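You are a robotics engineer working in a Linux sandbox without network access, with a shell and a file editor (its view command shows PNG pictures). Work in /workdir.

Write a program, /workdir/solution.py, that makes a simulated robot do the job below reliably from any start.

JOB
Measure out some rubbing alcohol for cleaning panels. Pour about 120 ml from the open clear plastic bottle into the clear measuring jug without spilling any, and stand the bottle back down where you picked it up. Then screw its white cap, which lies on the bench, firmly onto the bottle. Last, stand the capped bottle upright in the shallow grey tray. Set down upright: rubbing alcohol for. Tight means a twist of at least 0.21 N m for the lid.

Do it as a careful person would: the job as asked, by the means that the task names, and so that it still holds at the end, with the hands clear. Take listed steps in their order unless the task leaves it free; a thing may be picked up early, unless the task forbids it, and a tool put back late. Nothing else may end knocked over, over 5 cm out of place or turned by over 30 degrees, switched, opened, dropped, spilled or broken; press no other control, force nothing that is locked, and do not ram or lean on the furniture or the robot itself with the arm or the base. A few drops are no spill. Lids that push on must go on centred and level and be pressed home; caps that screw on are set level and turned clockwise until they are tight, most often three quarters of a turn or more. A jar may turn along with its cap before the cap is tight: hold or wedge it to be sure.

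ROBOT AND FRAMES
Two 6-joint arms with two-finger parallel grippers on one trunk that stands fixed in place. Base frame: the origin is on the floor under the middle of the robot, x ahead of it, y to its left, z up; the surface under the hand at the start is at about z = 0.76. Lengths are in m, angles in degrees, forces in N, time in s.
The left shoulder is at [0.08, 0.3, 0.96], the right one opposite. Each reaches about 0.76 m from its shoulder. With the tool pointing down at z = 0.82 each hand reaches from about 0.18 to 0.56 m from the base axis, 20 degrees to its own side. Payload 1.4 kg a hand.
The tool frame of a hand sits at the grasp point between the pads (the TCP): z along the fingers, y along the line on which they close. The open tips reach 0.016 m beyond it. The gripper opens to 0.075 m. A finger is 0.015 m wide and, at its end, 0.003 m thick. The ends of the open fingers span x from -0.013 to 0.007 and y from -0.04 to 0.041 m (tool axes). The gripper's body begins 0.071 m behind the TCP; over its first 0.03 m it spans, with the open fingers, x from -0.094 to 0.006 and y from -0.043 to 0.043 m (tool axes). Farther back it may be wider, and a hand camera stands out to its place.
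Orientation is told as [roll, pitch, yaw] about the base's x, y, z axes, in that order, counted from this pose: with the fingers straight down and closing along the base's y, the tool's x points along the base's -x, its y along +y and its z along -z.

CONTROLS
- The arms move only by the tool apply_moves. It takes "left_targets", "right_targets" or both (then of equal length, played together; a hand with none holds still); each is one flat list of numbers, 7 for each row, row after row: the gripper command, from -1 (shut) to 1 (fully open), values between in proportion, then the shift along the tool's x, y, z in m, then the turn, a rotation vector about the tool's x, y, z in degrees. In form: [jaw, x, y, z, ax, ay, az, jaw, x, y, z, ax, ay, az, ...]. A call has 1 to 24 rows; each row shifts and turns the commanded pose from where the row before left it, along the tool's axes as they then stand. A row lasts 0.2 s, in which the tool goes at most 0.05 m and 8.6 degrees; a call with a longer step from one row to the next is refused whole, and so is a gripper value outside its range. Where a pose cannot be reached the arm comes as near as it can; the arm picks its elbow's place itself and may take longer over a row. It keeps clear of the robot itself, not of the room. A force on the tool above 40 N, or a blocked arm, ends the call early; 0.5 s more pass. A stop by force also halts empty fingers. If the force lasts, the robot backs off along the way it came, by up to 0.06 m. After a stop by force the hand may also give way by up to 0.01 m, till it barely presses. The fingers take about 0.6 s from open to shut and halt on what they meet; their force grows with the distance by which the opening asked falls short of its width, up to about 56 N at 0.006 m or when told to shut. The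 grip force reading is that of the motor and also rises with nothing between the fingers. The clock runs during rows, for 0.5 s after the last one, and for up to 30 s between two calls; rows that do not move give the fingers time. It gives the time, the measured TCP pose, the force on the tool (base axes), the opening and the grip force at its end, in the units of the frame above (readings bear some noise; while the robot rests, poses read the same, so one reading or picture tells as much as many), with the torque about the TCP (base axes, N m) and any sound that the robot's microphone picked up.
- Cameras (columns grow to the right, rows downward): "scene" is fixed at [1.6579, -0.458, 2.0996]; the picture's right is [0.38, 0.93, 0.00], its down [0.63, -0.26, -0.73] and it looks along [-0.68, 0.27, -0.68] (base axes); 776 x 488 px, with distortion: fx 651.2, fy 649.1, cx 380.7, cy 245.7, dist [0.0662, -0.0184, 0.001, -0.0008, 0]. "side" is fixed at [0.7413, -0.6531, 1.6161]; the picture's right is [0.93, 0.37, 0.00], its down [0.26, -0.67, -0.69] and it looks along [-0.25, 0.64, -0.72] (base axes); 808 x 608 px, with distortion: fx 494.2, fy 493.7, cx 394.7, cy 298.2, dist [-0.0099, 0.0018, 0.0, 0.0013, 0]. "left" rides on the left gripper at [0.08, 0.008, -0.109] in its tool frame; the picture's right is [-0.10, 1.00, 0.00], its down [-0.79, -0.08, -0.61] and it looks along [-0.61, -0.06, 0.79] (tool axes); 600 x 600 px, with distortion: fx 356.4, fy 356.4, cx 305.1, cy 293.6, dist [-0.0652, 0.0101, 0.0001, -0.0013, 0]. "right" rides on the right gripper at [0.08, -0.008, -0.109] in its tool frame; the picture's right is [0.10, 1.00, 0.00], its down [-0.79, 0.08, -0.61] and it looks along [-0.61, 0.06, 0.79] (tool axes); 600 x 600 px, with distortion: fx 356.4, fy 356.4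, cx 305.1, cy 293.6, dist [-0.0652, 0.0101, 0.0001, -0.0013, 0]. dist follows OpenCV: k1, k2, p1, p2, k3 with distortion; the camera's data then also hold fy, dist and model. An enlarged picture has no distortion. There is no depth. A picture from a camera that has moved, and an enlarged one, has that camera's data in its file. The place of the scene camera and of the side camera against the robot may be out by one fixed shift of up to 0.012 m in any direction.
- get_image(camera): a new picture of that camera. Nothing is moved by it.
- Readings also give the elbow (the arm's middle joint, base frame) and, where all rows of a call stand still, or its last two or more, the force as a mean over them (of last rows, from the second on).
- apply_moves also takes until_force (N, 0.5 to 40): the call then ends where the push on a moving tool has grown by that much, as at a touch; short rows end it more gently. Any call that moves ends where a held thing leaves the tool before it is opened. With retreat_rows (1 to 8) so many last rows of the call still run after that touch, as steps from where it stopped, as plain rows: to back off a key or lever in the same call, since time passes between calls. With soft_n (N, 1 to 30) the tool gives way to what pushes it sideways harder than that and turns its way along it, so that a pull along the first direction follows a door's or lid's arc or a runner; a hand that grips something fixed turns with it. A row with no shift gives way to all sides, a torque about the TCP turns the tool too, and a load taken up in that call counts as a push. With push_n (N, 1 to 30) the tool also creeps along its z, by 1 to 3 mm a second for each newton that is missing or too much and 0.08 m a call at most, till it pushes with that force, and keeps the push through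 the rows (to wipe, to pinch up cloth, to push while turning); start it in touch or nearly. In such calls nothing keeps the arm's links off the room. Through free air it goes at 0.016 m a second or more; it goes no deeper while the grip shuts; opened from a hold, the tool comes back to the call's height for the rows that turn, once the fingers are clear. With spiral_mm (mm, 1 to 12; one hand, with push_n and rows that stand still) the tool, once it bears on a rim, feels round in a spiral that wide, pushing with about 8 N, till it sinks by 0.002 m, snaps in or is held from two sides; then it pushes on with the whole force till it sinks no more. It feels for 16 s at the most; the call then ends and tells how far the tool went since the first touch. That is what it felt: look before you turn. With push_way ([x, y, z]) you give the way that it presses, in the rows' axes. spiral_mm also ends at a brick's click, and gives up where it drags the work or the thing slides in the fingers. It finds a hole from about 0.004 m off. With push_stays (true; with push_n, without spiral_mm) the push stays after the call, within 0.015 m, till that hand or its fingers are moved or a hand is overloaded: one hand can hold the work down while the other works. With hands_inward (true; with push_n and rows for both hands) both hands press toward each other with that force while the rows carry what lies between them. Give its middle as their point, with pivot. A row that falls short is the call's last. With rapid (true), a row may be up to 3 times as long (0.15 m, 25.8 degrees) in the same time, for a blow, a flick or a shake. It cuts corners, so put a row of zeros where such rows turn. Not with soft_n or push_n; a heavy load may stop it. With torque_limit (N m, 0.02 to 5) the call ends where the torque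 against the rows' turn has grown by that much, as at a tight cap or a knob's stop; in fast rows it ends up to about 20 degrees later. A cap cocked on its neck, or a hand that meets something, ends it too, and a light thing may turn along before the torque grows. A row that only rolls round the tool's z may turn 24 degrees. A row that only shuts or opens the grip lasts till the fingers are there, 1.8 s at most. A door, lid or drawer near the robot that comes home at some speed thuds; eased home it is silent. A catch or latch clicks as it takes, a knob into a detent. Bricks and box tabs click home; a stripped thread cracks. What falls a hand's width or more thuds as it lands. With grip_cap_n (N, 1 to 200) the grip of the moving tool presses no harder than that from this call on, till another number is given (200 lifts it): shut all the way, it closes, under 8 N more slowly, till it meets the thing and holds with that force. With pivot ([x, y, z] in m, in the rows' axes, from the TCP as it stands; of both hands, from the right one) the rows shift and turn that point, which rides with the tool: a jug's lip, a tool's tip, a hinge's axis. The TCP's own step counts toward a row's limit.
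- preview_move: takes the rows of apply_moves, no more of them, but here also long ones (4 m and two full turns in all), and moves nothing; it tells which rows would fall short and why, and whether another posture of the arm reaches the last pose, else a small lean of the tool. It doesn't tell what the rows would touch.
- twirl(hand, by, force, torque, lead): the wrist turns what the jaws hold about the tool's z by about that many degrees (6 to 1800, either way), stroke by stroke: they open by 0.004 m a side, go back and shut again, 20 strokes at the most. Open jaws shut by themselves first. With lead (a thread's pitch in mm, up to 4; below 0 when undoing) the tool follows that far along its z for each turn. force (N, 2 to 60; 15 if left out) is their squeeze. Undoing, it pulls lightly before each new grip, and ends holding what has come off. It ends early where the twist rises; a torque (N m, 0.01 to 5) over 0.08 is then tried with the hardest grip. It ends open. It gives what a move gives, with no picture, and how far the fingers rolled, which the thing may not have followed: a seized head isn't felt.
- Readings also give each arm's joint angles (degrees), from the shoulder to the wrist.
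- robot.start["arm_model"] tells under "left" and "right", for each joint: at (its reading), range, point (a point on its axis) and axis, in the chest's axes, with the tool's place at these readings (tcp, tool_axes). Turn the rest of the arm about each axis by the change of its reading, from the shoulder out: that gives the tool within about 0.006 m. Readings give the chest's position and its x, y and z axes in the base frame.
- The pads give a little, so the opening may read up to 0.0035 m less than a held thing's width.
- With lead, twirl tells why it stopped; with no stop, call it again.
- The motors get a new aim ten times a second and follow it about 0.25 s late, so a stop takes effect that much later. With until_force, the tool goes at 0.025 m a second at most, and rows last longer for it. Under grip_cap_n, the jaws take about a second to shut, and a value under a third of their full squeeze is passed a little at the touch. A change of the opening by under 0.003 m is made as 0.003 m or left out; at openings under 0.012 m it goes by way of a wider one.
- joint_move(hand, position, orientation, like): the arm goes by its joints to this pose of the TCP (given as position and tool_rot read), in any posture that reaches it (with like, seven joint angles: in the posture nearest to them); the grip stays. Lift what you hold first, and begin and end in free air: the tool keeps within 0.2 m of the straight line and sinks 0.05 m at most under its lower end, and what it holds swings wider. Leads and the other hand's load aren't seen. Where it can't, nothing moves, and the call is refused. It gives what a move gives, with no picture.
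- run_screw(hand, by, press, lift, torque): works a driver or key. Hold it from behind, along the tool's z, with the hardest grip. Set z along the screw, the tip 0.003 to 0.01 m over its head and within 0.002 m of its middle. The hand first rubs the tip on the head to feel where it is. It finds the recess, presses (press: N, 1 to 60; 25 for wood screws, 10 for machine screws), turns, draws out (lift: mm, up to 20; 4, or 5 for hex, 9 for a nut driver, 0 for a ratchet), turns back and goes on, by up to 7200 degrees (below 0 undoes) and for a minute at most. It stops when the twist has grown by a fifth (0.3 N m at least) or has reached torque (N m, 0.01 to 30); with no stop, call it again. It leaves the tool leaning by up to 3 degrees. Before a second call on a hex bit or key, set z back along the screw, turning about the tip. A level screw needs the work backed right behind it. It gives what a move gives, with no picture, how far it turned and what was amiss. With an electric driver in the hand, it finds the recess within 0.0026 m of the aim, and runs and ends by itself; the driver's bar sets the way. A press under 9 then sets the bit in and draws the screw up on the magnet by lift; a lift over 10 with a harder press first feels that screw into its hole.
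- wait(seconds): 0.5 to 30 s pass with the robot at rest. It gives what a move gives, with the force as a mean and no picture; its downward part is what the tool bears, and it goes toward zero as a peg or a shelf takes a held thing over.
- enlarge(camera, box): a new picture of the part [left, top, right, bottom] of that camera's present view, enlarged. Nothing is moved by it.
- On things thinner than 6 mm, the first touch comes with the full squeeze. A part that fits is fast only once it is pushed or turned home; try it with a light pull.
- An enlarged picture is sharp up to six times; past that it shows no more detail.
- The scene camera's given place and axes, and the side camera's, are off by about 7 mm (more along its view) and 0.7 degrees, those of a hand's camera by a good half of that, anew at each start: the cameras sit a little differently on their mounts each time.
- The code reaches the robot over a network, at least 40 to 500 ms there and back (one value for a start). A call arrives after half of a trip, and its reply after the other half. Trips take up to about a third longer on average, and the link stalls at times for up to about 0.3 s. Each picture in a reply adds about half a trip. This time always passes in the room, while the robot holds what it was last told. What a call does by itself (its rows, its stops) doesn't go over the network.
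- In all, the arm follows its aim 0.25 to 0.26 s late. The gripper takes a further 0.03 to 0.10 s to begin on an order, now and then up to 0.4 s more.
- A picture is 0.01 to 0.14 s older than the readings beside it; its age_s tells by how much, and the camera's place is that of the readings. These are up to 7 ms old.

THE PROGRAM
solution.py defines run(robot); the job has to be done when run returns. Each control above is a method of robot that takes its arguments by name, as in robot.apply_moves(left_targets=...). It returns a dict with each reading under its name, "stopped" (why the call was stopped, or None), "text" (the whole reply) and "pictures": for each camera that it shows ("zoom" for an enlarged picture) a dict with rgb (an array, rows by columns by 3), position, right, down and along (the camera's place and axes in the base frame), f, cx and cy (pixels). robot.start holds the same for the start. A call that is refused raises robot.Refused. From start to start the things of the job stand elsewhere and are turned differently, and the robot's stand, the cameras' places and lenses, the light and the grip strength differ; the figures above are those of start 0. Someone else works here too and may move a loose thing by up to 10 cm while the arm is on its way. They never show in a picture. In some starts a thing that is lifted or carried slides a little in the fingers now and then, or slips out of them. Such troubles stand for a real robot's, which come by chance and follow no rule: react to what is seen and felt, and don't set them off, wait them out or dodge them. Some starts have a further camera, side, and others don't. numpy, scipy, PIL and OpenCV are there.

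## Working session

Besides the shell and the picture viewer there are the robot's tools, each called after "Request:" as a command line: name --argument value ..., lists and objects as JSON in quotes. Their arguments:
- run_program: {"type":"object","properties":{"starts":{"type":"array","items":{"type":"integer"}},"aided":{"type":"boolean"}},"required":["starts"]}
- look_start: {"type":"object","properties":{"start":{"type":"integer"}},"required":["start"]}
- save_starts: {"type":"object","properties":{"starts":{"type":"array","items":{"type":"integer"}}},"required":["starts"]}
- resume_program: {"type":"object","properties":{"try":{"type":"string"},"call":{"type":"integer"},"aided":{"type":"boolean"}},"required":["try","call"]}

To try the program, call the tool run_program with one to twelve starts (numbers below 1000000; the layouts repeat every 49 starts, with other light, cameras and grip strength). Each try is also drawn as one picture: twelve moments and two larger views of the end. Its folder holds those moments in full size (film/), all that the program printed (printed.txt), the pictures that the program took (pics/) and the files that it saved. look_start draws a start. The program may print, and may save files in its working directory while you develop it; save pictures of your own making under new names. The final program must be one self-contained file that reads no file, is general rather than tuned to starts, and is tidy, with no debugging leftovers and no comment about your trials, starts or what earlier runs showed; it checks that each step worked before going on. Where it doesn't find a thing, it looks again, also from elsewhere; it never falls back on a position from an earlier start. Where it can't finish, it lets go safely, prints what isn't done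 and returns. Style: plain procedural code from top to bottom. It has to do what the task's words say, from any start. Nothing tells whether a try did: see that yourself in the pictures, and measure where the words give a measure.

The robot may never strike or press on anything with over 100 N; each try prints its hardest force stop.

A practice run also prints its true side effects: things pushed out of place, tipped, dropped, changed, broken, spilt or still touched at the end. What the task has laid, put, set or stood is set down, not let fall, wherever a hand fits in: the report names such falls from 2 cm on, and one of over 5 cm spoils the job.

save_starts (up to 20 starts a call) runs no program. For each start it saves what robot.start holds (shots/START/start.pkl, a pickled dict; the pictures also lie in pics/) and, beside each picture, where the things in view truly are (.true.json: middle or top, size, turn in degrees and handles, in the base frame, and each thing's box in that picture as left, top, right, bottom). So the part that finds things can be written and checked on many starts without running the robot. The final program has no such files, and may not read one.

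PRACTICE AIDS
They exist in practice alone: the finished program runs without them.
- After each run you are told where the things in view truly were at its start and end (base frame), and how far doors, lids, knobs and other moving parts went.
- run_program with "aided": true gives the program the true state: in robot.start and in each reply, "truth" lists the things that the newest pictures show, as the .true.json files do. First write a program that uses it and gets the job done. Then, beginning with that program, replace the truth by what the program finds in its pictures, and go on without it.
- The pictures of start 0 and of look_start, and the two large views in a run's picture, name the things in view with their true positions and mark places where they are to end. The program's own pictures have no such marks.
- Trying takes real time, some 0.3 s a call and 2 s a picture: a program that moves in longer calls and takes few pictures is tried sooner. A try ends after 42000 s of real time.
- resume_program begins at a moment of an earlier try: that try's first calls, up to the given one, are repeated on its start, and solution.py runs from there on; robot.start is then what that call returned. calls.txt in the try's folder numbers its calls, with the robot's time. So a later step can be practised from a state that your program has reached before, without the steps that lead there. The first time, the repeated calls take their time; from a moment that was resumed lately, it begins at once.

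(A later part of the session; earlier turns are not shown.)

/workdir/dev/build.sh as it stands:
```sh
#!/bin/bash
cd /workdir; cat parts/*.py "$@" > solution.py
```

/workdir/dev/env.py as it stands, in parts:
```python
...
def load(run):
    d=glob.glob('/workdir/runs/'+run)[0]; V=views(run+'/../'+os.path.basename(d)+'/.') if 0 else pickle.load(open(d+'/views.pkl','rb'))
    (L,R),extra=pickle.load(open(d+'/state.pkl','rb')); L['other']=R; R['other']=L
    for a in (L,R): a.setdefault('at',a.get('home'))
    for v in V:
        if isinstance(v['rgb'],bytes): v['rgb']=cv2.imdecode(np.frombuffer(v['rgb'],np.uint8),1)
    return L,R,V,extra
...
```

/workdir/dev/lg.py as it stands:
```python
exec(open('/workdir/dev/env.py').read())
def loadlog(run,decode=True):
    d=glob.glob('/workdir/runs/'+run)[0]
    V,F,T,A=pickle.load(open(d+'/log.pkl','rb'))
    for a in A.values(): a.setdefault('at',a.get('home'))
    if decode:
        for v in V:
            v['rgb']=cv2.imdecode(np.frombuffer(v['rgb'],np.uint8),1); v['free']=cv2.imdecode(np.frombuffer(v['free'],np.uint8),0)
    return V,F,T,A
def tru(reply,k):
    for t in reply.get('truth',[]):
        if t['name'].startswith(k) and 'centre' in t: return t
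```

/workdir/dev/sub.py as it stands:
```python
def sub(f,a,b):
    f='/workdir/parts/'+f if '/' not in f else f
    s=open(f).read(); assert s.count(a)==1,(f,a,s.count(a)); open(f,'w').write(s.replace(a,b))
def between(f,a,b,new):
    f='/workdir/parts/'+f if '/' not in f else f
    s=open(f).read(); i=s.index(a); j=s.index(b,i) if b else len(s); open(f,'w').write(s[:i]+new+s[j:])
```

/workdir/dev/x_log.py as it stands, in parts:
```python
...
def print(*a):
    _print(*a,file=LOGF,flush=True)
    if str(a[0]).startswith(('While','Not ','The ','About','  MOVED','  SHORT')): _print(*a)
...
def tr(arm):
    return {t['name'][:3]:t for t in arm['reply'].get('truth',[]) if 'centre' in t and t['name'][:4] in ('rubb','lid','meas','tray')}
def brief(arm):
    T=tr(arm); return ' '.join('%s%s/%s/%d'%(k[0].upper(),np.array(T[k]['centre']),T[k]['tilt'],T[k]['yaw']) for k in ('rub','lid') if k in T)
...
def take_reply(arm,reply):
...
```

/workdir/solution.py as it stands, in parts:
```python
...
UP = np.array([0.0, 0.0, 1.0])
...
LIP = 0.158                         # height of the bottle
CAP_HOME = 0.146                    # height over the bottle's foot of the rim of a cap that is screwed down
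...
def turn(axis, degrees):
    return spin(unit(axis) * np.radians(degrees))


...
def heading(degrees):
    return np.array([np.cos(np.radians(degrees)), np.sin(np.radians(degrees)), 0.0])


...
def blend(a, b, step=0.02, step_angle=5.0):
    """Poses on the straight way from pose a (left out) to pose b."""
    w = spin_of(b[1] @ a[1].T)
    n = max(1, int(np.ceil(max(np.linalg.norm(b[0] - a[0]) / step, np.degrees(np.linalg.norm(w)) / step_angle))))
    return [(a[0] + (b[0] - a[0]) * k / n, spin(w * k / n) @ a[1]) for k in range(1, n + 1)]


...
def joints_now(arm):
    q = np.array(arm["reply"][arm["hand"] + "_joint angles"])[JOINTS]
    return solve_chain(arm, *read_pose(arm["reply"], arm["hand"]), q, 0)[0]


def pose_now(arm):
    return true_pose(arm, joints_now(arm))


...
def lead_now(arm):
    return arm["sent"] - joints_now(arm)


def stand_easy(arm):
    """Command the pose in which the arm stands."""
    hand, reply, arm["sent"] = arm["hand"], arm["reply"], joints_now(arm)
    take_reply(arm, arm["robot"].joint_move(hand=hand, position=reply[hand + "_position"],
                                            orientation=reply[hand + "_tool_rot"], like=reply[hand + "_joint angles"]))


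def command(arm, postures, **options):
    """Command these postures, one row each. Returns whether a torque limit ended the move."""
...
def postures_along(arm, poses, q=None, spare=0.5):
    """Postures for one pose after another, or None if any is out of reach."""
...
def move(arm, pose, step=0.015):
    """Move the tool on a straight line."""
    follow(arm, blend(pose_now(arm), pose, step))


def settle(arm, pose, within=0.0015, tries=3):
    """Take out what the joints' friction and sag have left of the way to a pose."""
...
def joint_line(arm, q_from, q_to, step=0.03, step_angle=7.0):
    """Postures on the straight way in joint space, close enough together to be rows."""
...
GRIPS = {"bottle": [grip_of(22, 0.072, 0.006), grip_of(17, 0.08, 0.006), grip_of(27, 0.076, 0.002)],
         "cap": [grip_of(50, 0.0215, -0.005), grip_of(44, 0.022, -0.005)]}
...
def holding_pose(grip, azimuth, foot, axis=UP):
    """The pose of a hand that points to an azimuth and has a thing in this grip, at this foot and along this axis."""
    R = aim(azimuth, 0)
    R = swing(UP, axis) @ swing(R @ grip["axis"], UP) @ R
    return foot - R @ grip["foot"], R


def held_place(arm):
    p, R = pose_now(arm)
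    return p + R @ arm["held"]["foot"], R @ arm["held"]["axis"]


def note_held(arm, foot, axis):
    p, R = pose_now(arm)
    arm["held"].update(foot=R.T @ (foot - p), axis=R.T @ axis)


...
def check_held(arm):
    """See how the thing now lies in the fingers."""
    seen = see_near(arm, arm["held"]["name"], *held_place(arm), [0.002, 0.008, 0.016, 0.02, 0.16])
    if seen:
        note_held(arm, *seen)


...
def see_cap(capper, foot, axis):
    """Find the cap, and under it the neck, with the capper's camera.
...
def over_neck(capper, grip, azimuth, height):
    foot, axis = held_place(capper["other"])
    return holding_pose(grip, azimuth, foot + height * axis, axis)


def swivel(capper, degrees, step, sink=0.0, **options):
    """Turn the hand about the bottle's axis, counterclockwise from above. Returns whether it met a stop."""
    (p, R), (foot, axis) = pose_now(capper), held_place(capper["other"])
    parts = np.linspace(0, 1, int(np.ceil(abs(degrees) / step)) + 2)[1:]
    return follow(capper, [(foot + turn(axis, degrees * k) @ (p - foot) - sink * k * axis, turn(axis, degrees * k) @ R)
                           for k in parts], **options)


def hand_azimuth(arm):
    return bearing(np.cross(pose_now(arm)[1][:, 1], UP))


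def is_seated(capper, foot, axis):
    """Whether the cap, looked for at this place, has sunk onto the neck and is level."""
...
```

```bash
cd /workdir; cat > dev/x_res.py <<'E'


# ---- dev: rebuild the state of an earlier run
def rebuild(robot,folder,t):
    V,F,T,A=pickle.load(open('/workdir/runs/%s/log.pkl'%folder,'rb'))
    arms=[{**A[h],'robot':robot,'reply':robot.start,'held':None} for h in('left','right')]
    arms[0]['other'],arms[1]['other']=arms[1],arms[0]
    for a in arms:
        a['sent']=[x[4] for x in T if x[1]==a['hand'] and x[0]<=t+.05][-1]; ARMS[a['hand']]=a
    return arms
def true_hold(arm,name,k,width,below):
    t=tr(arm)[k]; f=np.array(t['centre'])-below*UP
    arm['held']={'name':name,'width':width,'free_lead':np.zeros(6),'stood':f,'lifted':False}; note_held(arm,f,UP); arm['jaw']=-1.0
E
cat > dev/x11.py <<'E'
def _run(robot):
    capper,holder=rebuild(robot,'025_start193',216.6)
    true_hold(holder,'bottle','rub',.062,.079); true_hold(capper,'cap','lid',.032,.008)
    az=hand_azimuth(capper); held=capper['held']; check_held(capper)
    for k,(off,n,mm) in enumerate([((0,0),8,5),((.003,0),8,6),((-.003,0),8,6),((0,.003),8,6),((0,-.003),8,6),((.004,-.003),8,10),((-.004,.003),8,10)]):
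        off=np.r_[off,0]
        for h in (.016,.005):
            p,R=over_neck(capper,held,az,LIP+h); settle(capper,(p+off,R),.001)
            foot,axis,offset,hh=see_cap(capper,*held_place(capper)); note_held(capper,foot,axis)
        R=pose_now(capper)[1]; t0=capper['reply']['t']
        r=robot.apply_moves(left_targets=[-1.0,0,0,0,0,0,0]*5,push_n=n,spiral_mm=mm,push_way=[float(v) for v in R.T@-UP])
        take_reply(capper,r)
        print('About',k,(offset*1000).round(1),'dt %.1f'%(r['t']-t0),r['stopped'],[l for l in r['text'].split('\n') if not l.startswith(('left_','right_','t:','chest','truth'))][:3],brief(capper),r['left_wrist_force'])
        stand_easy(capper)
        try: print('About  seated',is_seated(capper,*held_place(capper)),brief(capper))
        except Setback as e: print('About  ',e)
        p,R=pose_now(capper); move(capper,(p+.035*UP,R),.004)
E
bash dev/build.sh dev/x_log.py dev/x_res.py dev/x11.py; python3 -m py_compile solution.py
```

```text
(no output)
```

Request:
resume_program --try "025_start193" --call 152 --aided true

```text
start 193: the program ran to its end; ended at 243 s after 11 calls; force stops 0; side effects: alcohol bottle is still touched; alcohol bottle/cap is still touched; picture: runs/026_start193/film.png
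truly, at the start (base frame, m): rubbing alcohol bottle middle [0.559, 0.067, 0.839], turned -90.0 degrees; measuring jug middle [0.423, 0.234, 0.832], turned -94.0 degrees; tray for finished work top [0.426, -0.27, 0.764], turned -71.0 degrees; tray for finished work middle [0.426, -0.27, 0.777], turned -71.0 degrees; press plug middle [0.665, -0.25, 0.814], turned -180.0 degrees; lid middle [0.43, -0.03, 0.768], turned -90.0 degrees; press cord middle [0.738, 0.034, 0.855]
truly, at the end (base frame, m): rubbing alcohol bottle middle [0.537, 0.1, 0.84], turned -86.0 degrees; measuring jug middle [0.423, 0.234, 0.832], turned -94.0 degrees; tray for finished work top [0.426, -0.27, 0.764], turned -71.0 degrees; lid middle [0.539, 0.099, 0.917], turned -92.0 degrees; press cord middle [0.738, 0.034, 0.855]; torn paper scrap middle [0.819, 0.054, 0.76], its own corners [[0.748, 0.078, 0.76], [0.771, 0.014, 0.76], [0.883, 0.044, 0.76], [0.878, 0.082, 0.76]], 100% lying open; printed metal plaque middle [0.857, 0.006, 0.761], turned -88.0 degrees; magnet pack middle [0.85, -0.025, 0.765], turned -89.0 degrees; press plug middle [0.665, -0.25, 0.814], turned -180.0 degrees; tray for finished work middle [0.426, -0.27, 0.777], turned -71.0 degrees; dog transfer middle [0.854, 0.348, 0.887], its own corners [[0.739, 0.43, 0.89], [0.826, 0.209, 0.887], [0.969, 0.265, 0.887], [0.883, 0.486, 0.887]], 100% lying open; long non-stick sheet middle [0.87, 0.338, 0.862], its own corners [[0.666, 0.53, 0.764], [0.666, 0.146, 0.764], [1.133, 0.146, 0.886], [1.133, 0.53, 0.884]], 85% lying open; short non-stick sheet middle [0.892, 0.311, 0.874], its own corners [[0.719, 0.503, 0.78], [0.719, 0.119, 0.78], [1.136, 0.119, 0.886], [1.136, 0.503, 0.886]], 86% lying open
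About 0 [-0.7  0.8 -0. ] dt 19.2 None ["left joints allow a turn about the tool's z of: [100.0, -140.0]", 'the left tool went since the first touch: [0.0033, -0.0015, -0.001]'] R[0.537 0.1   0.84 ]/2/-86 L[0.539 0.099 0.917]/2/-92 [0.5, 1.4, 12.2]
CRASH Refused('it found no way there; nothing moved') ['run', '_run', 'wrapped', 'stand_easy', 'call', '_answer']
```

```bash
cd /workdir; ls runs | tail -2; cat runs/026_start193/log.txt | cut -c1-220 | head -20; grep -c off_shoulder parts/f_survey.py
```

```text
025_start193
026_start193
  fit 0 near cap see_near<check_held 216.6 d [ 3.7 -1.  -0.5] lean 0.6 sc 0.65
  fit 1 near cap see_cap 220.0 d [-0.3 -0.1 -0.2] lean 0.2 sc 0.66
  fit 1 neck see_cap 220.0 d [ 2.7 -1.5 -0.6] lean 0.0 sc 0.63
see_cap l t 220.0 (1004) off 4.1 h 170.1 lean 0.7 R[0.536 0.1   0.839]/0/-86 L[0.532 0.103 0.938]/1/-90 gap 0.0307 21.0
  fit 2 near cap see_cap 223.6 d [0.1 0.  0.1] lean 0.1 sc 0.65
  fit 2 neck see_cap 223.6 d [-0.4 -0.6  0.4] lean 0.0 sc 0.59
see_cap l t 223.6 (1014) off 1.1 h 160.1 lean 0.4 R[0.536 0.1   0.839]/0/-86 L[0.535 0.102 0.928]/1/-89 gap 0.0307 20.9
  SLID 242.8 lid [-3. -1. -4.] []
About 0 [-0.7  0.8 -0. ] dt 19.2 None ["left joints allow a turn about the tool's z of: [100.0, -140.0]", 'the left tool went since the first touch: [0.0033, -0.0015, -0.001]'] R[0.537 0.1   0.84 ]/2/-86 L[0.539 0.099 0.
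Traceback (most recent call last):
  File "solution.py", line 1679, in run
    try: _run(robot)
         ~~~~^^^^^^^
  File "solution.py", line 1712, in _run
    stand_easy(capper)
    ~~~~~~~~~~^^^^^^^^
  File "solution.py", line 1662, in wrapped
    r=f(*a,**k); arm=a[0] if isinstance(a[0],dict) else a[0][0]; h=arm['hand']; rp=arm['reply']
  File "solution.py", line 241, in stand_easy
    take_reply(arm, arm["robot"].joint_move(hand=hand, position=reply[hand + "_position"],
2
```

```bash
cd /workdir; cat > dev/x11.py <<'E'
def _run(robot):
    capper,holder=rebuild(robot,'025_start193',216.6)
    true_hold(holder,'bottle','rub',.062,.079); true_hold(capper,'cap','lid',.032,.008)
    az=hand_azimuth(capper); held=capper['held']; check_held(capper)
    for k,(off,n,mm) in enumerate([((.003,0),8,6),((-.003,0),8,6),((0,.003),8,6),((0,-.003),8,6),((.004,-.003),8,10),((-.004,.003),8,10),((0,0),8,6)]):
        off=np.r_[off,0]
        for h in (.016,.005):
            p,R=over_neck(capper,held,az,LIP+h); settle(capper,(p+off,R),.001)
            foot,axis,offset,hh=see_cap(capper,*held_place(capper)); note_held(capper,foot,axis)
        R=pose_now(capper)[1]; t0=capper['reply']['t']; lead=lead_now(capper); b0=brief(capper)
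        r=robot.apply_moves(left_targets=[-1.0,0,0,0,0,0,0]*5,push_n=n,spiral_mm=mm,push_way=[float(v) for v in R.T@-UP])
        take_reply(capper,r); capper['sent']=joints_now(capper)+lead
        print('About',k,(offset*1000).round(1),'h %.1f'%(hh*1000),'dt %.1f'%(r['t']-t0),r['stopped'],[l[-40:] for l in r['text'].split('\n') if not l.startswith(('left_','right_','t:','chest','truth','left joints'))][:3],b0[24:],brief(capper),r['left_wrist_force'])
        try: print('About  seated',is_seated(capper,*held_place(capper)),brief(capper))
        except Setback as e: print('About  ',e)
        p,R=pose_now(capper); move(capper,(p+.04*UP,R),.004)
E
bash dev/build.sh dev/x_log.py dev/x_res.py dev/x11.py; python3 -m py_compile solution.py
```

```text
(no output)
```

Request:
resume_program --try "025_start193" --call 152 --aided true

```text
start 193: the program ran to its end; ended at 251 s after 15 calls; force stops 0; side effects: alcohol bottle is still touched; alcohol bottle/cap is still touched; picture: runs/027_start193/film.png
truly, at the start (base frame, m): rubbing alcohol bottle middle [0.559, 0.067, 0.839], turned -90.0 degrees; measuring jug middle [0.423, 0.234, 0.832], turned -94.0 degrees; tray for finished work top [0.426, -0.27, 0.764], turned -71.0 degrees; tray for finished work middle [0.426, -0.27, 0.777], turned -71.0 degrees; press plug middle [0.665, -0.25, 0.814], turned -180.0 degrees; lid middle [0.43, -0.03, 0.768], turned -90.0 degrees; press cord middle [0.738, 0.034, 0.855]
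truly, at the end (base frame, m): rubbing alcohol bottle middle [0.535, 0.102, 0.839], turned -86.0 degrees; measuring jug middle [0.423, 0.234, 0.832], turned -94.0 degrees; tray for finished work top [0.426, -0.27, 0.764], turned -71.0 degrees; lid middle [0.528, 0.109, 0.928], turned -90.0 degrees; press cord middle [0.738, 0.034, 0.855]; torn paper scrap middle [0.819, 0.054, 0.76], its own corners [[0.748, 0.078, 0.76], [0.771, 0.014, 0.76], [0.883, 0.044, 0.76], [0.878, 0.082, 0.76]], 100% lying open; printed metal plaque middle [0.857, 0.006, 0.761], turned -88.0 degrees; magnet pack middle [0.85, -0.025, 0.765], turned -89.0 degrees; press plug middle [0.665, -0.25, 0.814], turned -180.0 degrees; tray for finished work middle [0.426, -0.27, 0.777], turned -71.0 degrees; dog transfer middle [0.854, 0.348, 0.887], its own corners [[0.739, 0.43, 0.89], [0.826, 0.209, 0.887], [0.969, 0.265, 0.887], [0.883, 0.486, 0.887]], 100% lying open; long non-stick sheet middle [0.87, 0.338, 0.862], its own corners [[0.666, 0.53, 0.764], [0.666, 0.146, 0.764], [1.133, 0.146, 0.886], [1.133, 0.53, 0.884]], 85% lying open; short non-stick sheet middle [0.892, 0.311, 0.874], its own corners [[0.719, 0.503, 0.78], [0.719, 0.119, 0.78], [1.136, 0.119, 0.886], [1.136, 0.503, 0.886]], 86% lying open; breaker reset button middle [0.94, 0.112, 1.077], slid to -0.0 (shut 0.0, open 0.004)
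truly, parts that move: breaker reset button slides from 0 (shut) to 4 (open) mm: -0 at the start, -0 to -0 on the way, -0 at the end
About 0 [1.6 0.4 0. ] h 159.7 dt 19.7 None ['e the first touch: [0.0017, 0.0013, 0.0]'] 86 L[0.537 0.101 0.928]/1/-90 R[0.536 0.101 0.839]/0/-86 L[0.549 0.098 0.928]/8/-93 [-5.6, 1.5, 10.9]
About  seated False R[0.536 0.101 0.839]/0/-86 L[0.549 0.098 0.928]/8/-93
CRASH Setback('the left arm does not get where it is sent') ['run', '_run', 'settle', 'move', 'follow', 'play', 'command']
```

```bash
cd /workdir
for r in runs/024_* runs/025_* runs/022_*; do echo $r; awk '/^see_cap/{s=s" "$7"/"$9} /^seat_cap/{print "   ",$2,s,$6; s=""} /^tighten/{s=""}' $r/log.txt; done
```

```text
runs/024_start105
    l  6.5/174.2 3.4/161.3 1.1/164.1 0.8/148.1 True
runs/024_start109
    l  3.1/175.2 1.3/160.0 0.8/148.0 True
runs/024_start113
    l  4.9/173.4 2.0/161.0 0.5/161.3 0.4/148.2 True
runs/024_start117
    l  4.2/171.9 1.0/161.1 0.5/148.0 True
runs/025_start158
    l  5.4/172.2 1.1/164.0 4.4/158.5 5.4/158.3 False
    l  5.3/171.9 2.4/159.7 8.0/158.5 9.7/158.6 False
    l  3.2/175.0 3.2/165.0 0.8/148.0 True
runs/025_start169
    l  2.6/172.1 1.8/161.8 0.9/161.0 0.8/148.0 True
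runs/025_start187
    l  10.9/173.9 4.4/163.8 1.8/158.0 2.0/165.1 0.7/148.0 True
runs/025_start193
    l  3.3/174.2 1.8/159.0 0.4/158.8 6.0/158.2 7.6/158.3 False
    l  3.5/175.2 4.1/162.5 2.7/159.1 6.0/158.1 6.9/158.2 False
    l  4.6/173.8 3.3/162.0 1.6/157.9 1.6/158.0 False
    l  1.7/174.1 0.8/162.5 5.8/158.5 7.0/158.4 False
    l  5.7/173.4 3.2/158.0 1.5/162.2 1.9/166.1 0.6/148.1 True
runs/022_start105
runs/022_start109
    l  3.3/176.9 2.2/159.9 1.7/160.9 0.9/166.7 0.8/165.3 R[0.527
runs/022_start113
runs/022_start117
    l  8.2/176.4 3.9/163.2 1.4/159.3 4.1/162.3 1.0/163.3 0.3/161.9 R[
    l  11.6/174.1 3.2/163.4 1.7/164.2 2.0/163.5 2.0/162.1 1.2/165.5 R[
    l  14.4/161.9 4.4/167.8 1.1/163.7 0.4/162.0 R[
    l  11.0/170.6 2.4/164.3 0.4/164.8 1.3/161.3 R[
```

```bash
cd /workdir; cat > dev/x12.py <<'E'
def hooked(capper,az,height,ahead,tip,off=0):
    foot,axis=held_place(capper['other'])
    return holding_pose(capper['held'],az,foot+height*axis+ahead*heading(az)+off,turn(heading(az-90),tip)@axis)
def _run(robot):
    capper,holder=rebuild(robot,'025_start193',216.6)
    true_hold(holder,'bottle','rub',.062,.079); true_hold(capper,'cap','lid',.032,.008)
    az=hand_azimuth(capper); held=capper['held']; check_held(capper)
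    rel=lambda:(lambda T:'%s/%s/%s'%(((np.array(T['lid']['centre'])-T['rub']['centre'])@turn(UP,az)*1000).round().astype(int),T['lid']['tilt'],T['rub']['tilt']))(tr(capper))
    for k,off in enumerate([(0,0),(.003,0),(-.003,0),(0,.003),(0,-.003),(0,0),(.002,.002),(-.002,-.002)]):
        off=turn(UP,az)@np.r_[off,0]; o=[]
        settle(capper,hooked(capper,az,LIP+.016,0,0),.002)
        foot,axis,offset,hh=see_cap(capper,*held_place(capper)); note_held(capper,foot,axis); o.append(rel())
        settle(capper,hooked(capper,az,LIP+.010,-.004,12,off),.002); o.append(rel())
        prev=pose_now(capper); lead=lead_now(capper)
        for h,a,t in ((LIP-.005,-.004,12),(LIP-.008,.004,12),(CAP_HOME-.002,.001,0)):
            nxt=hooked(capper,az,h,a,t,off); command(capper,np.array(postures_along(capper,blend(prev,nxt,.002,2),joints_now(capper)))+lead); prev=nxt; o.append(rel())
        try: s=is_seated(capper,*held_place(capper))
        except Setback as e: s=e
        print('About',k,*o,s)
        p,R=pose_now(capper); move(capper,(p+.04*UP,R),.004)
E
bash dev/build.sh dev/x_log.py dev/x_res.py dev/x12.py; python3 -m py_compile solution.py; python3 -c "
exec(open('/workdir/dev/env.py').read())
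R=holding_pose(GRIPS['cap'][0],0,np.zeros(3),turn(heading(-90),12)@UP)[1]; print(np.degrees(np.arcsin(-R[2,2])))"
```

```text
38.00000000000001
```

Request:
resume_program --try "025_start193" --call 152 --aided true

```text
start 193: the program ran to its end; ended at 336 s after 84 calls; force stops 0; side effects: alcohol bottle is still touched; alcohol bottle/cap is still touched; picture: runs/028_start193/film.png
truly, at the start (base frame, m): rubbing alcohol bottle middle [0.559, 0.067, 0.839], turned -90.0 degrees; measuring jug middle [0.423, 0.234, 0.832], turned -94.0 degrees; tray for finished work top [0.426, -0.27, 0.764], turned -71.0 degrees; tray for finished work middle [0.426, -0.27, 0.777], turned -71.0 degrees; press plug middle [0.665, -0.25, 0.814], turned -180.0 degrees; lid middle [0.43, -0.03, 0.768], turned -90.0 degrees; press cord middle [0.738, 0.034, 0.855]
truly, at the end (base frame, m): rubbing alcohol bottle middle [0.535, 0.101, 0.839], turned -86.0 degrees; measuring jug middle [0.423, 0.234, 0.832], turned -94.0 degrees; tray for finished work top [0.426, -0.27, 0.764], turned -71.0 degrees; lid middle [0.534, 0.101, 0.946], turned -89.0 degrees; press cord middle [0.738, 0.034, 0.855]; torn paper scrap middle [0.819, 0.054, 0.76], its own corners [[0.748, 0.078, 0.76], [0.771, 0.014, 0.76], [0.883, 0.044, 0.76], [0.878, 0.082, 0.76]], 100% lying open; printed metal plaque middle [0.857, 0.006, 0.761], turned -88.0 degrees; magnet pack middle [0.85, -0.025, 0.765], turned -89.0 degrees; press plug middle [0.665, -0.25, 0.814], turned -180.0 degrees; tray for finished work middle [0.426, -0.27, 0.777], turned -71.0 degrees; dog transfer middle [0.854, 0.348, 0.887], its own corners [[0.739, 0.43, 0.89], [0.826, 0.209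, 0.887], [0.969, 0.265, 0.887], [0.883, 0.486, 0.887]], 100% lying open; long non-stick sheet middle [0.87, 0.338, 0.862], its own corners [[0.666, 0.53, 0.764], [0.666, 0.146, 0.764], [1.133, 0.146, 0.886], [1.133, 0.53, 0.884]], 85% lying open; short non-stick sheet middle [0.892, 0.311, 0.874], its own corners [[0.719, 0.503, 0.78], [0.719, 0.119, 0.78], [1.136, 0.119, 0.886], [1.136, 0.503, 0.886]], 86% lying open; breaker reset button middle [0.94, 0.112, 1.077], slid to -0.0 (shut 0.0, open 0.004)
truly, parts that move: breaker reset button slides from 0 (shut) to 4 (open) mm: -0 at the start, -0 to -0 on the way, -0 at the end
About 0 [ -4   0 104]/0/0 [-9 -1 93]/11/0 [-7  0 91]/12/0 [-3  2 86]/12/0 [ 0  1 84]/1/0 False
About 1 [ -1  -1 103]/0/0 [-4 -3 92]/11/0 [ 0 -1 94]/12/0 [ 2  1 90]/12/0 [ 6  2 87]/1/0 False
About 2 [  0   0 103]/1/0 [-9 -3 95]/12/0 [-8 -3 91]/13/0 [-4 -1 86]/13/0 [-1  0 83]/2/0 False
About 3 [  0   0 104]/0/0 [-5  1 96]/11/0 [-8  1 86]/11/0 [-4  2 86]/11/0 [-1  1 87]/1/0 False
About 4 [ -2  -1 104]/1/0 [-5 -6 92]/12/0 [-4 -5 91]/13/0 [-2 -3 89]/13/0 [ 2 -2 88]/2/0 False
About 5 [  1  -1 104]/0/0 [-8 -3 91]/11/0 [-5 -2 92]/12/0 [-2 -1 88]/12/0 [ 1  1 85]/2/0 False
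About 6 [ -1  -1 104]/0/0 [-3 -1 95]/11/0 [-1  2 93]/13/0 [ 0  1 86]/12/0 [ 1  1 82]/1/0 False
About 7 [  0   1 104]/1/0 [-7 -4 96]/12/0 [-6 -4 92]/13/0 [-3 -3 88]/13/0 [ 0 -1 82]/2/0 False
```

```bash
cd /workdir; python3 - <<'E'
exec(open('/workdir/dev/sub.py').read())
between('/workdir/dev/x12.py',"        prev=pose_now(capper)","        try: s=",'''        for h,a,t in ((LIP-.003,-.004,12),(LIP-.006,.003,12),(CAP_HOME,0,0)):
            for _ in range(2): move(capper,hooked(capper,az,h,a,t,off),.003); o.append(rel()[:-2])
''')
E
bash dev/build.sh dev/x_log.py dev/x_res.py dev/x12.py; python3 -m py_compile solution.py
```

```text
(no output)
```

Request:
resume_program --try "025_start193" --call 152 --aided true

```text
start 193: the program ran to its end; ended at 270 s after 45 calls; force stops 0; side effects: alcohol bottle is still touched; alcohol bottle/cap is still touched; picture: runs/029_start193/film.png
truly, at the start (base frame, m): rubbing alcohol bottle middle [0.559, 0.067, 0.839], turned -90.0 degrees; measuring jug middle [0.423, 0.234, 0.832], turned -94.0 degrees; tray for finished work top [0.426, -0.27, 0.764], turned -71.0 degrees; tray for finished work middle [0.426, -0.27, 0.777], turned -71.0 degrees; press plug middle [0.665, -0.25, 0.814], turned -180.0 degrees; lid middle [0.43, -0.03, 0.768], turned -90.0 degrees; press cord middle [0.738, 0.034, 0.855]
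truly, at the end (base frame, m): rubbing alcohol bottle middle [0.527, 0.131, 0.938], turned -75.0 degrees; measuring jug middle [0.423, 0.234, 0.832], turned -94.0 degrees; tray for finished work top [0.426, -0.27, 0.764], turned -71.0 degrees; lid middle [0.51, 0.12, 1.013], turned -89.0 degrees; press cord middle [0.738, 0.034, 0.855]; torn paper scrap middle [0.819, 0.054, 0.76], its own corners [[0.748, 0.078, 0.76], [0.771, 0.014, 0.76], [0.883, 0.044, 0.76], [0.878, 0.082, 0.76]], 100% lying open; printed metal plaque middle [0.857, 0.006, 0.761], turned -88.0 degrees; dog transfer middle [0.854, 0.348, 0.887], its own corners [[0.739, 0.43, 0.89], [0.826, 0.209, 0.887], [0.969, 0.265, 0.887], [0.883, 0.486, 0.887]], 100% lying open; magnet pack middle [0.85, -0.025, 0.765], turned -89.0 degrees; long non-stick sheet middle [0.87, 0.338, 0.862], its own corners [[0.666, 0.53, 0.764], [0.666, 0.146, 0.764], [1.133, 0.146, 0.886], [1.133, 0.53, 0.884]], 85% lying open; short non-stick sheet middle [0.892, 0.311, 0.874], its own corners [[0.719, 0.503, 0.78], [0.719, 0.119, 0.78], [1.136, 0.119, 0.886], [1.136, 0.503, 0.886]], 86% lying open; press plug middle [0.665, -0.25, 0.814], turned -180.0 degrees; breaker reset button middle [0.94, 0.112, 1.077], slid to -0.0 (shut 0.0, open 0.004); tray for finished work middle [0.426, -0.27, 0.777], turned -71.0 degrees
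truly, parts that move: breaker reset button slides from 0 (shut) to 4 (open) mm: -0 at the start, -0 to -0 on the way, -0 at the end
About 0 [ -3   0 105]/0/0 [-7 -2 97]/12/0 [-7 -1 93]/12 [-6 -1 86]/12 [-1 -1 79]/9 [ 0  0 79]/8 [ 0  0 78]/1 [ 0  0 78]/1 True
About 1 [  5  -1 106]/1/1 [-4 -1 98]/11/1 [-5  0 89]/12 [-4  0 89]/12 [-1  1 83]/11 [ 0  1 82]/11 [ 1  1 78]/1 [ 1  1 78]/1 True
About 2 [-2 -3 77]/3/3 [-8 -7 77]/8/8 [ -8 -10  77]/10/ [ -8 -12  76]/12/ [ -7 -15  76]/12/ [ -7 -15  76]/13/ [ -2 -16  75]/13/ [ -2 -16  76]/12/ True
CRASH Setback('the left arm does not get where it is sent') ['run', '_run', 'settle', 'move', 'follow', 'play', 'command']
```

```bash
cd /workdir; python3 - <<'E'
exec(open('/workdir/dev/sub.py').read())
f='/workdir/dev/x12.py'
sub(f,"[(0,0),(.003,0),(-.003,0),(0,.003),(0,-.003),(0,0),(.002,.002),(-.002,-.002)]","[(0,.003),(0,-.003),(-.003,0),(.002,.003),(-.002,-.003),(0,0),(.004,0),(0,.005),(0,-.005)]")
sub(f,"        p,R=pose_now(capper); move(capper,(p+.04*UP,R),.004)","        swivel(capper,20,5); p,R=pose_now(capper); move(capper,(p+.03*UP,R),.004)")
E
bash dev/build.sh dev/x_log.py dev/x_res.py dev/x12.py; python3 -m py_compile solution.py
```

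```text
(no output)
```

Request:
resume_program --try "025_start193" --call 152 --aided true

```text
start 193: the program ran to its end; ended at 365 s after 123 calls; force stops 0; side effects: alcohol bottle is still touched; alcohol bottle/cap is still touched; picture: runs/030_start193/film.png
truly, at the start (base frame, m): rubbing alcohol bottle middle [0.559, 0.067, 0.839], turned -90.0 degrees; measuring jug middle [0.423, 0.234, 0.832], turned -94.0 degrees; tray for finished work top [0.426, -0.27, 0.764], turned -71.0 degrees; tray for finished work middle [0.426, -0.27, 0.777], turned -71.0 degrees; press plug middle [0.665, -0.25, 0.814], turned -180.0 degrees; lid middle [0.43, -0.03, 0.768], turned -90.0 degrees; press cord middle [0.738, 0.034, 0.855]
truly, at the end (base frame, m): rubbing alcohol bottle middle [0.537, 0.099, 0.842], turned -84.0 degrees; measuring jug middle [0.423, 0.234, 0.832], turned -94.0 degrees; tray for finished work top [0.426, -0.27, 0.764], turned -71.0 degrees; lid middle [0.535, 0.096, 0.945], turned -104.0 degrees; press cord middle [0.738, 0.034, 0.855]; torn paper scrap middle [0.819, 0.054, 0.76], its own corners [[0.748, 0.078, 0.76], [0.771, 0.014, 0.76], [0.883, 0.044, 0.76], [0.878, 0.082, 0.76]], 100% lying open; printed metal plaque middle [0.857, 0.006, 0.761], turned -88.0 degrees; magnet pack middle [0.85, -0.025, 0.765], turned -89.0 degrees; press plug middle [0.665, -0.25, 0.814], turned -180.0 degrees; tray for finished work middle [0.426, -0.27, 0.777], turned -71.0 degrees; dog transfer middle [0.854, 0.348, 0.887], its own corners [[0.739, 0.43, 0.89], [0.826, 0.209, 0.887], [0.969, 0.265, 0.887], [0.883, 0.486, 0.887]], 100% lying open; long non-stick sheet middle [0.87, 0.338, 0.862],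 its own corners [[0.666, 0.53, 0.764], [0.666, 0.146, 0.764], [1.133, 0.146, 0.886], [1.133, 0.53, 0.884]], 85% lying open; short non-stick sheet middle [0.892, 0.311, 0.874], its own corners [[0.719, 0.503, 0.78], [0.719, 0.119, 0.78], [1.136, 0.119, 0.886], [1.136, 0.503, 0.886]], 86% lying open; breaker reset button middle [0.94, 0.112, 1.077], slid to -0.0 (shut 0.0, open 0.004)
truly, parts that move: breaker reset button slides from 0 (shut) to 4 (open) mm: -0 at the start, -0 to -0 on the way, -0 at the end
About 0 [ -4  -2 103]/1/0 [-7  3 94]/12/0 [-7  5 91]/12 [-7  5 88]/12 [-5  4 88]/12 [ 0  4 88]/13 [ 2  3 87]/1 [ 4  3 87]/1 False
About 1 [ 6  0 96]/5/2 [-2 -3 97]/12/2 [-3 -4 92]/13 [-5 -4 87]/12 [ 1 -1 79]/12 [ 1 -2 79]/11 [ 1  0 78]/1 [ 1  0 78]/1 True
About 2 [  1  -3 107]/0/2 [-8 -2 96]/12/2 [-9 -1 92]/12 [-9 -2 86]/12 [-5  1 86]/12 [-3  1 86]/12 [ 1  1 87]/2 [ 2  1 87]/1 False
About 3 [  1  -1 102]/3/4 [-3  2 98]/11/4 [-3  2 93]/12 [-3  1 90]/12 [-2  1 87]/12 [ 1  0 86]/12 [ 6  0 86]/2 [ 8 -1 86]/2 the cap or the bottle's neck is not where the hand expects it
About 4 [  1  -2 106]/4/6 [-8 -7 98]/11/6 [-8 -7 95]/12 [-7 -6 91]/13 [-2 -5 86]/12 [-2 -4 86]/12 [ 2 -4 87]/2 [ 3 -3 86]/1 False
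About 5 [  4  -8 106]/1/5 [-7 -3 99]/12/5 [-5 -5 96]/13 [-6 -4 86]/12 [-1 -2 86]/12 [ 0 -3 86]/12 [ 4 -2 86]/2 [ 5 -2 86]/1 False
About 6 [  0  -4 105]/1/7 [ 0 -4 99]/11/7 [-1 -5 95]/12 [ 0 -4 88]/12 [ 4 -5 85]/12 [ 6 -5 82]/12 [ 7 -5 79]/1 [ 7 -5 79]/1 the cap or the bottle's neck is not where the hand expects it
About 7 [  3  -3 110]/0/7 [-6  2 98]/12/7 [-5  2 97]/12 [-6  1 89]/12 [-4  0 86]/12 [ 0  0 87]/12 [ 3  0 87]/2 [ 4  0 87]/2 the cap or the bottle's neck is not where the hand expects it
CRASH Setback("the cap or the bottle's neck is not where the hand expects it") ['run', '_run', 'wrapped', 'see_cap']
```

```bash
cd /workdir; cat > dev/t_lead.py <<'E'
exec(open('/workdir/dev/lg.py').read())
V,F,T,A=loadlog(sys.argv[1],False); h=sys.argv[4] if len(sys.argv)>4 else 'left'; a=A[h]; pq=ps=None
np.set_printoptions(precision=2,suppress=True,linewidth=200,floatmode='fixed')
for t,hh,st,r,sent,poses in T:
    if hh==h and float(sys.argv[2])<=t<=float(sys.argv[3]):
        q=joints_now({**a,'reply':r}); l=tru(r,'lid'); b=tru(r,'rub')
        if pq is not None: print(t,'ds',sent-ps,'dq',q-pq,'lead',sent-q,((np.array(l['centre'])-b['centre'])*1000).round().astype(int))
        else: print(q)
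        pq,ps=q,sent
E
python3 dev/t_lead.py 025_start193 216 232 | sed 's/  */ /g'; python3 dev/t_lead.py 025_start193 242 258 | sed 's/  */ /g'
```

```text
[ 19.54 27.60 81.33 32.42 75.06 -19.02]
219.0 ds [ 0.16 0.14 0.44 -0.51 0.62 0.43] dq [ 0.08 0.09 0.75 -0.97 0.40 0.17] lead [ 0.27 0.99 -0.34 0.02 0.47 0.24] [ -3 2 103]
220.9 ds [ 0.09 1.04 1.05 -2.18 0.16 0.30] dq [ 0.12 1.21 0.48 -1.62 0.14 0.22] lead [ 0.24 0.82 0.23 -0.54 0.49 0.33] [ 0 1 93]
221.7 ds [-0.03 -0.18 0.57 -0.56 0.02 0.08] dq [ 0.01 0.04 0.03 -0.07 0.00 0.01] lead [ 0.20 0.60 0.78 -1.03 0.51 0.40] [ 0 1 93]
222.4 ds [-0.04 -0.22 0.54 -0.49 0.02 0.08] dq [ 0.02 -0.09 1.01 -0.96 0.42 0.02] lead [ 0.14 0.47 0.31 -0.56 0.10 0.45] [ 0 3 88]
224.1 ds [ 0.01 -0.45 -0.04 0.13 -0.47 0.24] dq [ 0.03 0.05 -0.21 0.19 -0.05 0.62] lead [ 0.13 -0.03 0.48 -0.61 -0.31 0.08] [ 0 2 88]
224.8 ds [-0.02 -0.51 0.18 -0.06 -0.41 -0.38] dq [-0.07 0.02 -0.05 0.05 -0.39 -0.21] lead [ 0.18 -0.56 0.72 -0.73 -0.33 -0.09] [ 0 1 88]
225.6 ds [ 0.06 -0.53 0.23 -0.11 -0.02 -0.17] dq [ 0.09 -0.17 0.38 -0.34 0.06 0.03] lead [ 0.15 -0.91 0.56 -0.50 -0.41 -0.29] [-1 1 88]
227.4 ds [ 0.01 -0.20 0.13 -0.14 -0.10 -0.05] dq [ 0.06 -0.56 0.92 -0.48 0.04 0.00] lead [ 0.09 -0.55 -0.22 -0.16 -0.55 -0.34] [-3 1 88]
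228.3 ds [-0.05 0.47 -0.26 -0.30 -0.14 -0.04] dq [-0.03 0.06 -0.19 0.13 -0.02 -0.02] lead [ 0.07 -0.15 -0.30 -0.58 -0.67 -0.36] [-2 1 88]
229.7 ds [-0.02 0.54 0.65 -1.28 -0.12 -0.02] dq [ 0.03 -0.04 0.16 -1.33 0.02 -0.03] lead [ 0.02 0.43 0.19 -0.53 -0.82 -0.35] [ 2 -1 91]
231.9 ds [-0.05 0.89 1.64 -1.42 -0.14 0.01] dq [-0.19 0.17 1.08 -2.10 -0.41 -0.12] lead [ 0.16 1.15 0.75 0.15 -0.55 -0.23] [ 4 -2 88]
[ 19.78 28.22 82.16 30.85 75.14 -18.51]
243.4 ds [ 0.06 0.64 -1.74 0.89 0.32 0.38] dq [-0.02 0.16 -2.56 1.30 -0.01 -0.01] lead [ 0.12 0.83 -0.36 0.23 -0.10 0.32] [ 3 -2 112]
244.4 ds [ 0.08 0.47 0.82 -0.41 0.34 0.39] dq [-0.02 0.57 0.23 0.07 0.05 0.65] lead [ 0.22 0.73 0.23 -0.25 0.18 0.06] [ 2 -3 105]
245.1 ds [ 0.10 -0.10 0.59 -0.47 0.28 -0.26] dq [ 0.07 0.07 0.03 -0.04 0.14 -0.11] lead [ 0.24 0.55 0.79 -0.68 0.32 -0.09] [ 2 -2 104]
247.0 ds [ 0.14 0.43 1.99 -2.18 0.38 -0.29] dq [ 0.11 0.10 2.98 -2.73 0.60 -0.01] lead [ 0.28 0.88 -0.20 -0.12 0.10 -0.37] [ 0 0 90]
247.8 ds [ 0.03 0.32 -0.98 0.56 -0.22 -0.28] dq [-0.04 0.62 -0.73 0.47 -0.12 -0.35] lead [ 0.34 0.58 -0.45 -0.04 -0.00 -0.31] [ 1 0 88]
248.6 ds [ 0.07 -0.30 -0.25 0.09 -0.10 0.07] dq [ 0.07 -0.01 -0.70 0.28 -0.02 0.01] lead [ 0.34 0.29 0.00 -0.23 -0.09 -0.25] [ 3 -2 92]
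250.3 ds [ 0.02 -0.30 0.37 -0.08 -0.13 0.19] dq [ 0.03 -0.02 0.26 -0.11 -0.05 -0.01] lead [ 0.33 0.02 0.11 -0.20 -0.17 -0.05] [ 2 -2 90]
251.1 ds [-0.01 -0.28 0.11 0.03 -0.08 0.20] dq [-0.00 0.00 0.02 -0.02 -0.00 -0.00] lead [ 0.32 -0.26 0.21 -0.15 -0.26 0.15] [ 2 -2 90]
251.8 ds [-0.01 -0.28 0.09 0.05 -0.08 0.20] dq [ 0.11 -0.01 0.28 -0.06 0.03 0.25] lead [ 0.21 -0.53 0.02 -0.05 -0.37 0.09] [ 1 -2 88]
253.5 ds [-0.03 -0.42 0.71 -0.91 0.06 -0.30] dq [-0.01 -0.06 0.19 -0.26 0.06 -0.20] lead [ 0.19 -0.89 0.54 -0.69 -0.37 -0.00] [ 1 -2 88]
254.3 ds [-0.01 -0.25 1.04 -1.28 0.00 -0.09] dq [-0.13 -0.21 0.87 -1.24 -0.21 -0.09] lead [ 0.32 -0.93 0.71 -0.73 -0.16 -0.00] [ 2 -3 87]
255.5 ds [ 0.13 0.12 0.86 -0.88 0.21 0.00] dq [ 0.14 -0.38 0.87 -1.18 0.09 0.07] lead [ 0.30 -0.43 0.70 -0.44 -0.04 -0.06] [ 3 -3 87]
257.2 ds [-0.01 0.80 1.15 -1.17 0.13 -0.05] dq [-0.01 -0.41 1.19 -1.64 -0.04 -0.06] lead [ 0.30 0.77 0.66 0.04 0.13 -0.05] [ 4 -3 87]
```

```bash
cd /workdir; cat > dev/x13.py <<'E'
SLACK=np.array([1.5,0,0,0,2.5,2.5])
def dip(capper,az,height,lead,lift):
    top=over_neck(capper,capper['held'],az,LIP+.04+lift)
    qs=np.array(postures_along(capper,[top,*blend(top,over_neck(capper,capper['held'],az,height+lift),.005)],joints_now(capper)))
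    command(capper,np.vstack([joint_line(capper,capper['sent'],qs[0]+lead-SLACK,.012),[qs[0]+lead-SLACK]*2,[qs[0]+lead-SLACK/2],[qs[0]+lead]*2,qs+lead]))
    return qs[-1]-joints_now(capper)
def _run(robot):
    capper,holder=rebuild(robot,'025_start193',216.6)
    true_hold(holder,'bottle','rub',.062,.079); true_hold(capper,'cap','lid',.032,.008)
    az=hand_azimuth(capper); held=capper['held']; check_held(capper)
    for daz,lift in ((0,.015),(-30,.025)):
        a=az+daz; lead=lead_now(capper); move(capper,over_neck(capper,held,a,LIP+.04+lift))
        for k,h in enumerate((.005,.005,.005,.005,.005,.005,0,0,-.005)):
            miss=dip(capper,a,LIP+h,lead,lift)
            print('About',k,miss.round(2),((held_place(capper)[0]-held_place(holder)[0]-(LIP+h+lift)*UP)*1000).round(1))
            if k<3: lead=lead+miss
        print('About lead',lead.round(2))
E
bash dev/build.sh dev/x_log.py dev/x_res.py dev/x13.py; python3 -m py_compile solution.py
```

```text
(no output)
```

Request:
resume_program --try "025_start193" --call 152 --aided true

```text
start 193: the program ran to its end; ended at 294 s after 21 calls; force stops 0; side effects: alcohol bottle is still touched; alcohol bottle/cap is still touched; picture: runs/031_start193/film.png
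truly, at the start (base frame, m): rubbing alcohol bottle middle [0.559, 0.067, 0.839], turned -90.0 degrees; measuring jug middle [0.423, 0.234, 0.832], turned -94.0 degrees; tray for finished work top [0.426, -0.27, 0.764], turned -71.0 degrees; tray for finished work middle [0.426, -0.27, 0.777], turned -71.0 degrees; press plug middle [0.665, -0.25, 0.814], turned -180.0 degrees; lid middle [0.43, -0.03, 0.768], turned -90.0 degrees; press cord middle [0.738, 0.034, 0.855]
truly, at the end (base frame, m): rubbing alcohol bottle middle [0.534, 0.102, 0.839], turned -86.0 degrees; measuring jug middle [0.423, 0.234, 0.832], turned -94.0 degrees; tray for finished work top [0.426, -0.27, 0.764], turned -71.0 degrees; lid middle [0.534, 0.104, 0.945], turned -119.0 degrees; press cord middle [0.738, 0.034, 0.855]; torn paper scrap middle [0.819, 0.054, 0.76], its own corners [[0.748, 0.078, 0.76], [0.771, 0.014, 0.76], [0.883, 0.044, 0.76], [0.878, 0.082, 0.76]], 100% lying open; printed metal plaque middle [0.857, 0.006, 0.761], turned -88.0 degrees; magnet pack middle [0.85, -0.025, 0.765], turned -89.0 degrees; press plug middle [0.665, -0.25, 0.814], turned -180.0 degrees; tray for finished work middle [0.426, -0.27, 0.777], turned -71.0 degrees; dog transfer middle [0.854, 0.348, 0.887], its own corners [[0.739, 0.43, 0.89], [0.826, 0.209, 0.887], [0.969, 0.265, 0.887], [0.883, 0.486, 0.887]], 100% lying open; long non-stick sheet middle [0.87, 0.338, 0.862], its own corners [[0.666, 0.53, 0.764], [0.666, 0.146, 0.764], [1.133, 0.146, 0.886], [1.133, 0.53, 0.884]], 85% lying open; short non-stick sheet middle [0.892, 0.311, 0.874], its own corners [[0.719, 0.503, 0.78], [0.719, 0.119, 0.78], [1.136, 0.119, 0.886], [1.136, 0.503, 0.886]], 86% lying open; breaker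 reset button middle [0.94, 0.112, 1.077], slid to -0.0 (shut 0.0, open 0.004)
truly, parts that move: breaker reset button slides from 0 (shut) to 4 (open) mm: -0 at the start, -0 to -0 on the way, -0 at the end
About 0 [ 0.32 -0.25  1.12 -0.82  0.57  1.  ] [2.3 1.1 3.7]
About 1 [ 0.03 -0.25 -0.29  0.21  0.02 -0.18] [-0.4  0.2 -3.6]
About 2 [-0.02 -0.27 -0.05 -0.05  0.15 -0.13] [-0.8 -0.5 -2.7]
About 3 [ 0.03 -0.15 -0.14  0.46 -0.14  0.15] [ 1.6  0.3 -1.3]
About 4 [ 0.09 -0.13  0.33 -0.17 -0.04  0.  ] [1.  0.6 0.7]
About 5 [-0.   -0.15  0.28  0.07 -0.26  0.11] [1.9 0.3 0.5]
About 6 [-0.01 -0.   -0.48  0.56  0.08 -0.01] [ 0.1 -0.5 -1.9]
About 7 [-0.12 -0.01 -0.75  0.82 -0.08 -0.16] [-0.2 -0.9 -3.2]
About 8 [-0.27  0.01 -0.51  0.68 -0.43 -0.15] [ 0.  -1.1 -2.1]
About lead [ 0.3   0.01  0.37 -0.63  0.33  0.2 ]
About 0 [ 0.07 -1.07  0.51 -0.31  0.21 -0.12] [ 0.5 -0.3 -6.3]
About 1 [ 0.03 -0.16  0.34 -0.13  0.25  0.1 ] [ 0.7 -0.6  0.8]
About 2 [-0.06  0.1   0.03  0.   -0.07 -0.  ] [ 0.2 -0.3  0.9]
About 3 [-0.08  0.14 -0.19 -0.   -0.46 -0.12] [-0.2  0.8 -0.4]
About 4 [-0.    0.02  0.09 -0.1  -0.25 -0.18] [0.3 0.6 0.3]
About 5 [-0.09 -0.26  0.35 -0.2  -0.3  -0.41] [ 0.5 -0.3 -0.8]
About 6 [-0.08  0.16 -0.26 -0.02 -0.42 -0.23] [-0.7  0.7 -0.6]
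About 7 [-0.16  0.09 -0.44  0.14 -0.22 -0.1 ] [-1.2 -0.4 -1.8]
About 8 [-0.06 -0.08  0.07  0.06 -0.26 -0.3 ] [ 0.7 -0.  -0.6]
About lead [ 0.08 -1.12  0.74 -0.39  0.3   0.03]
```

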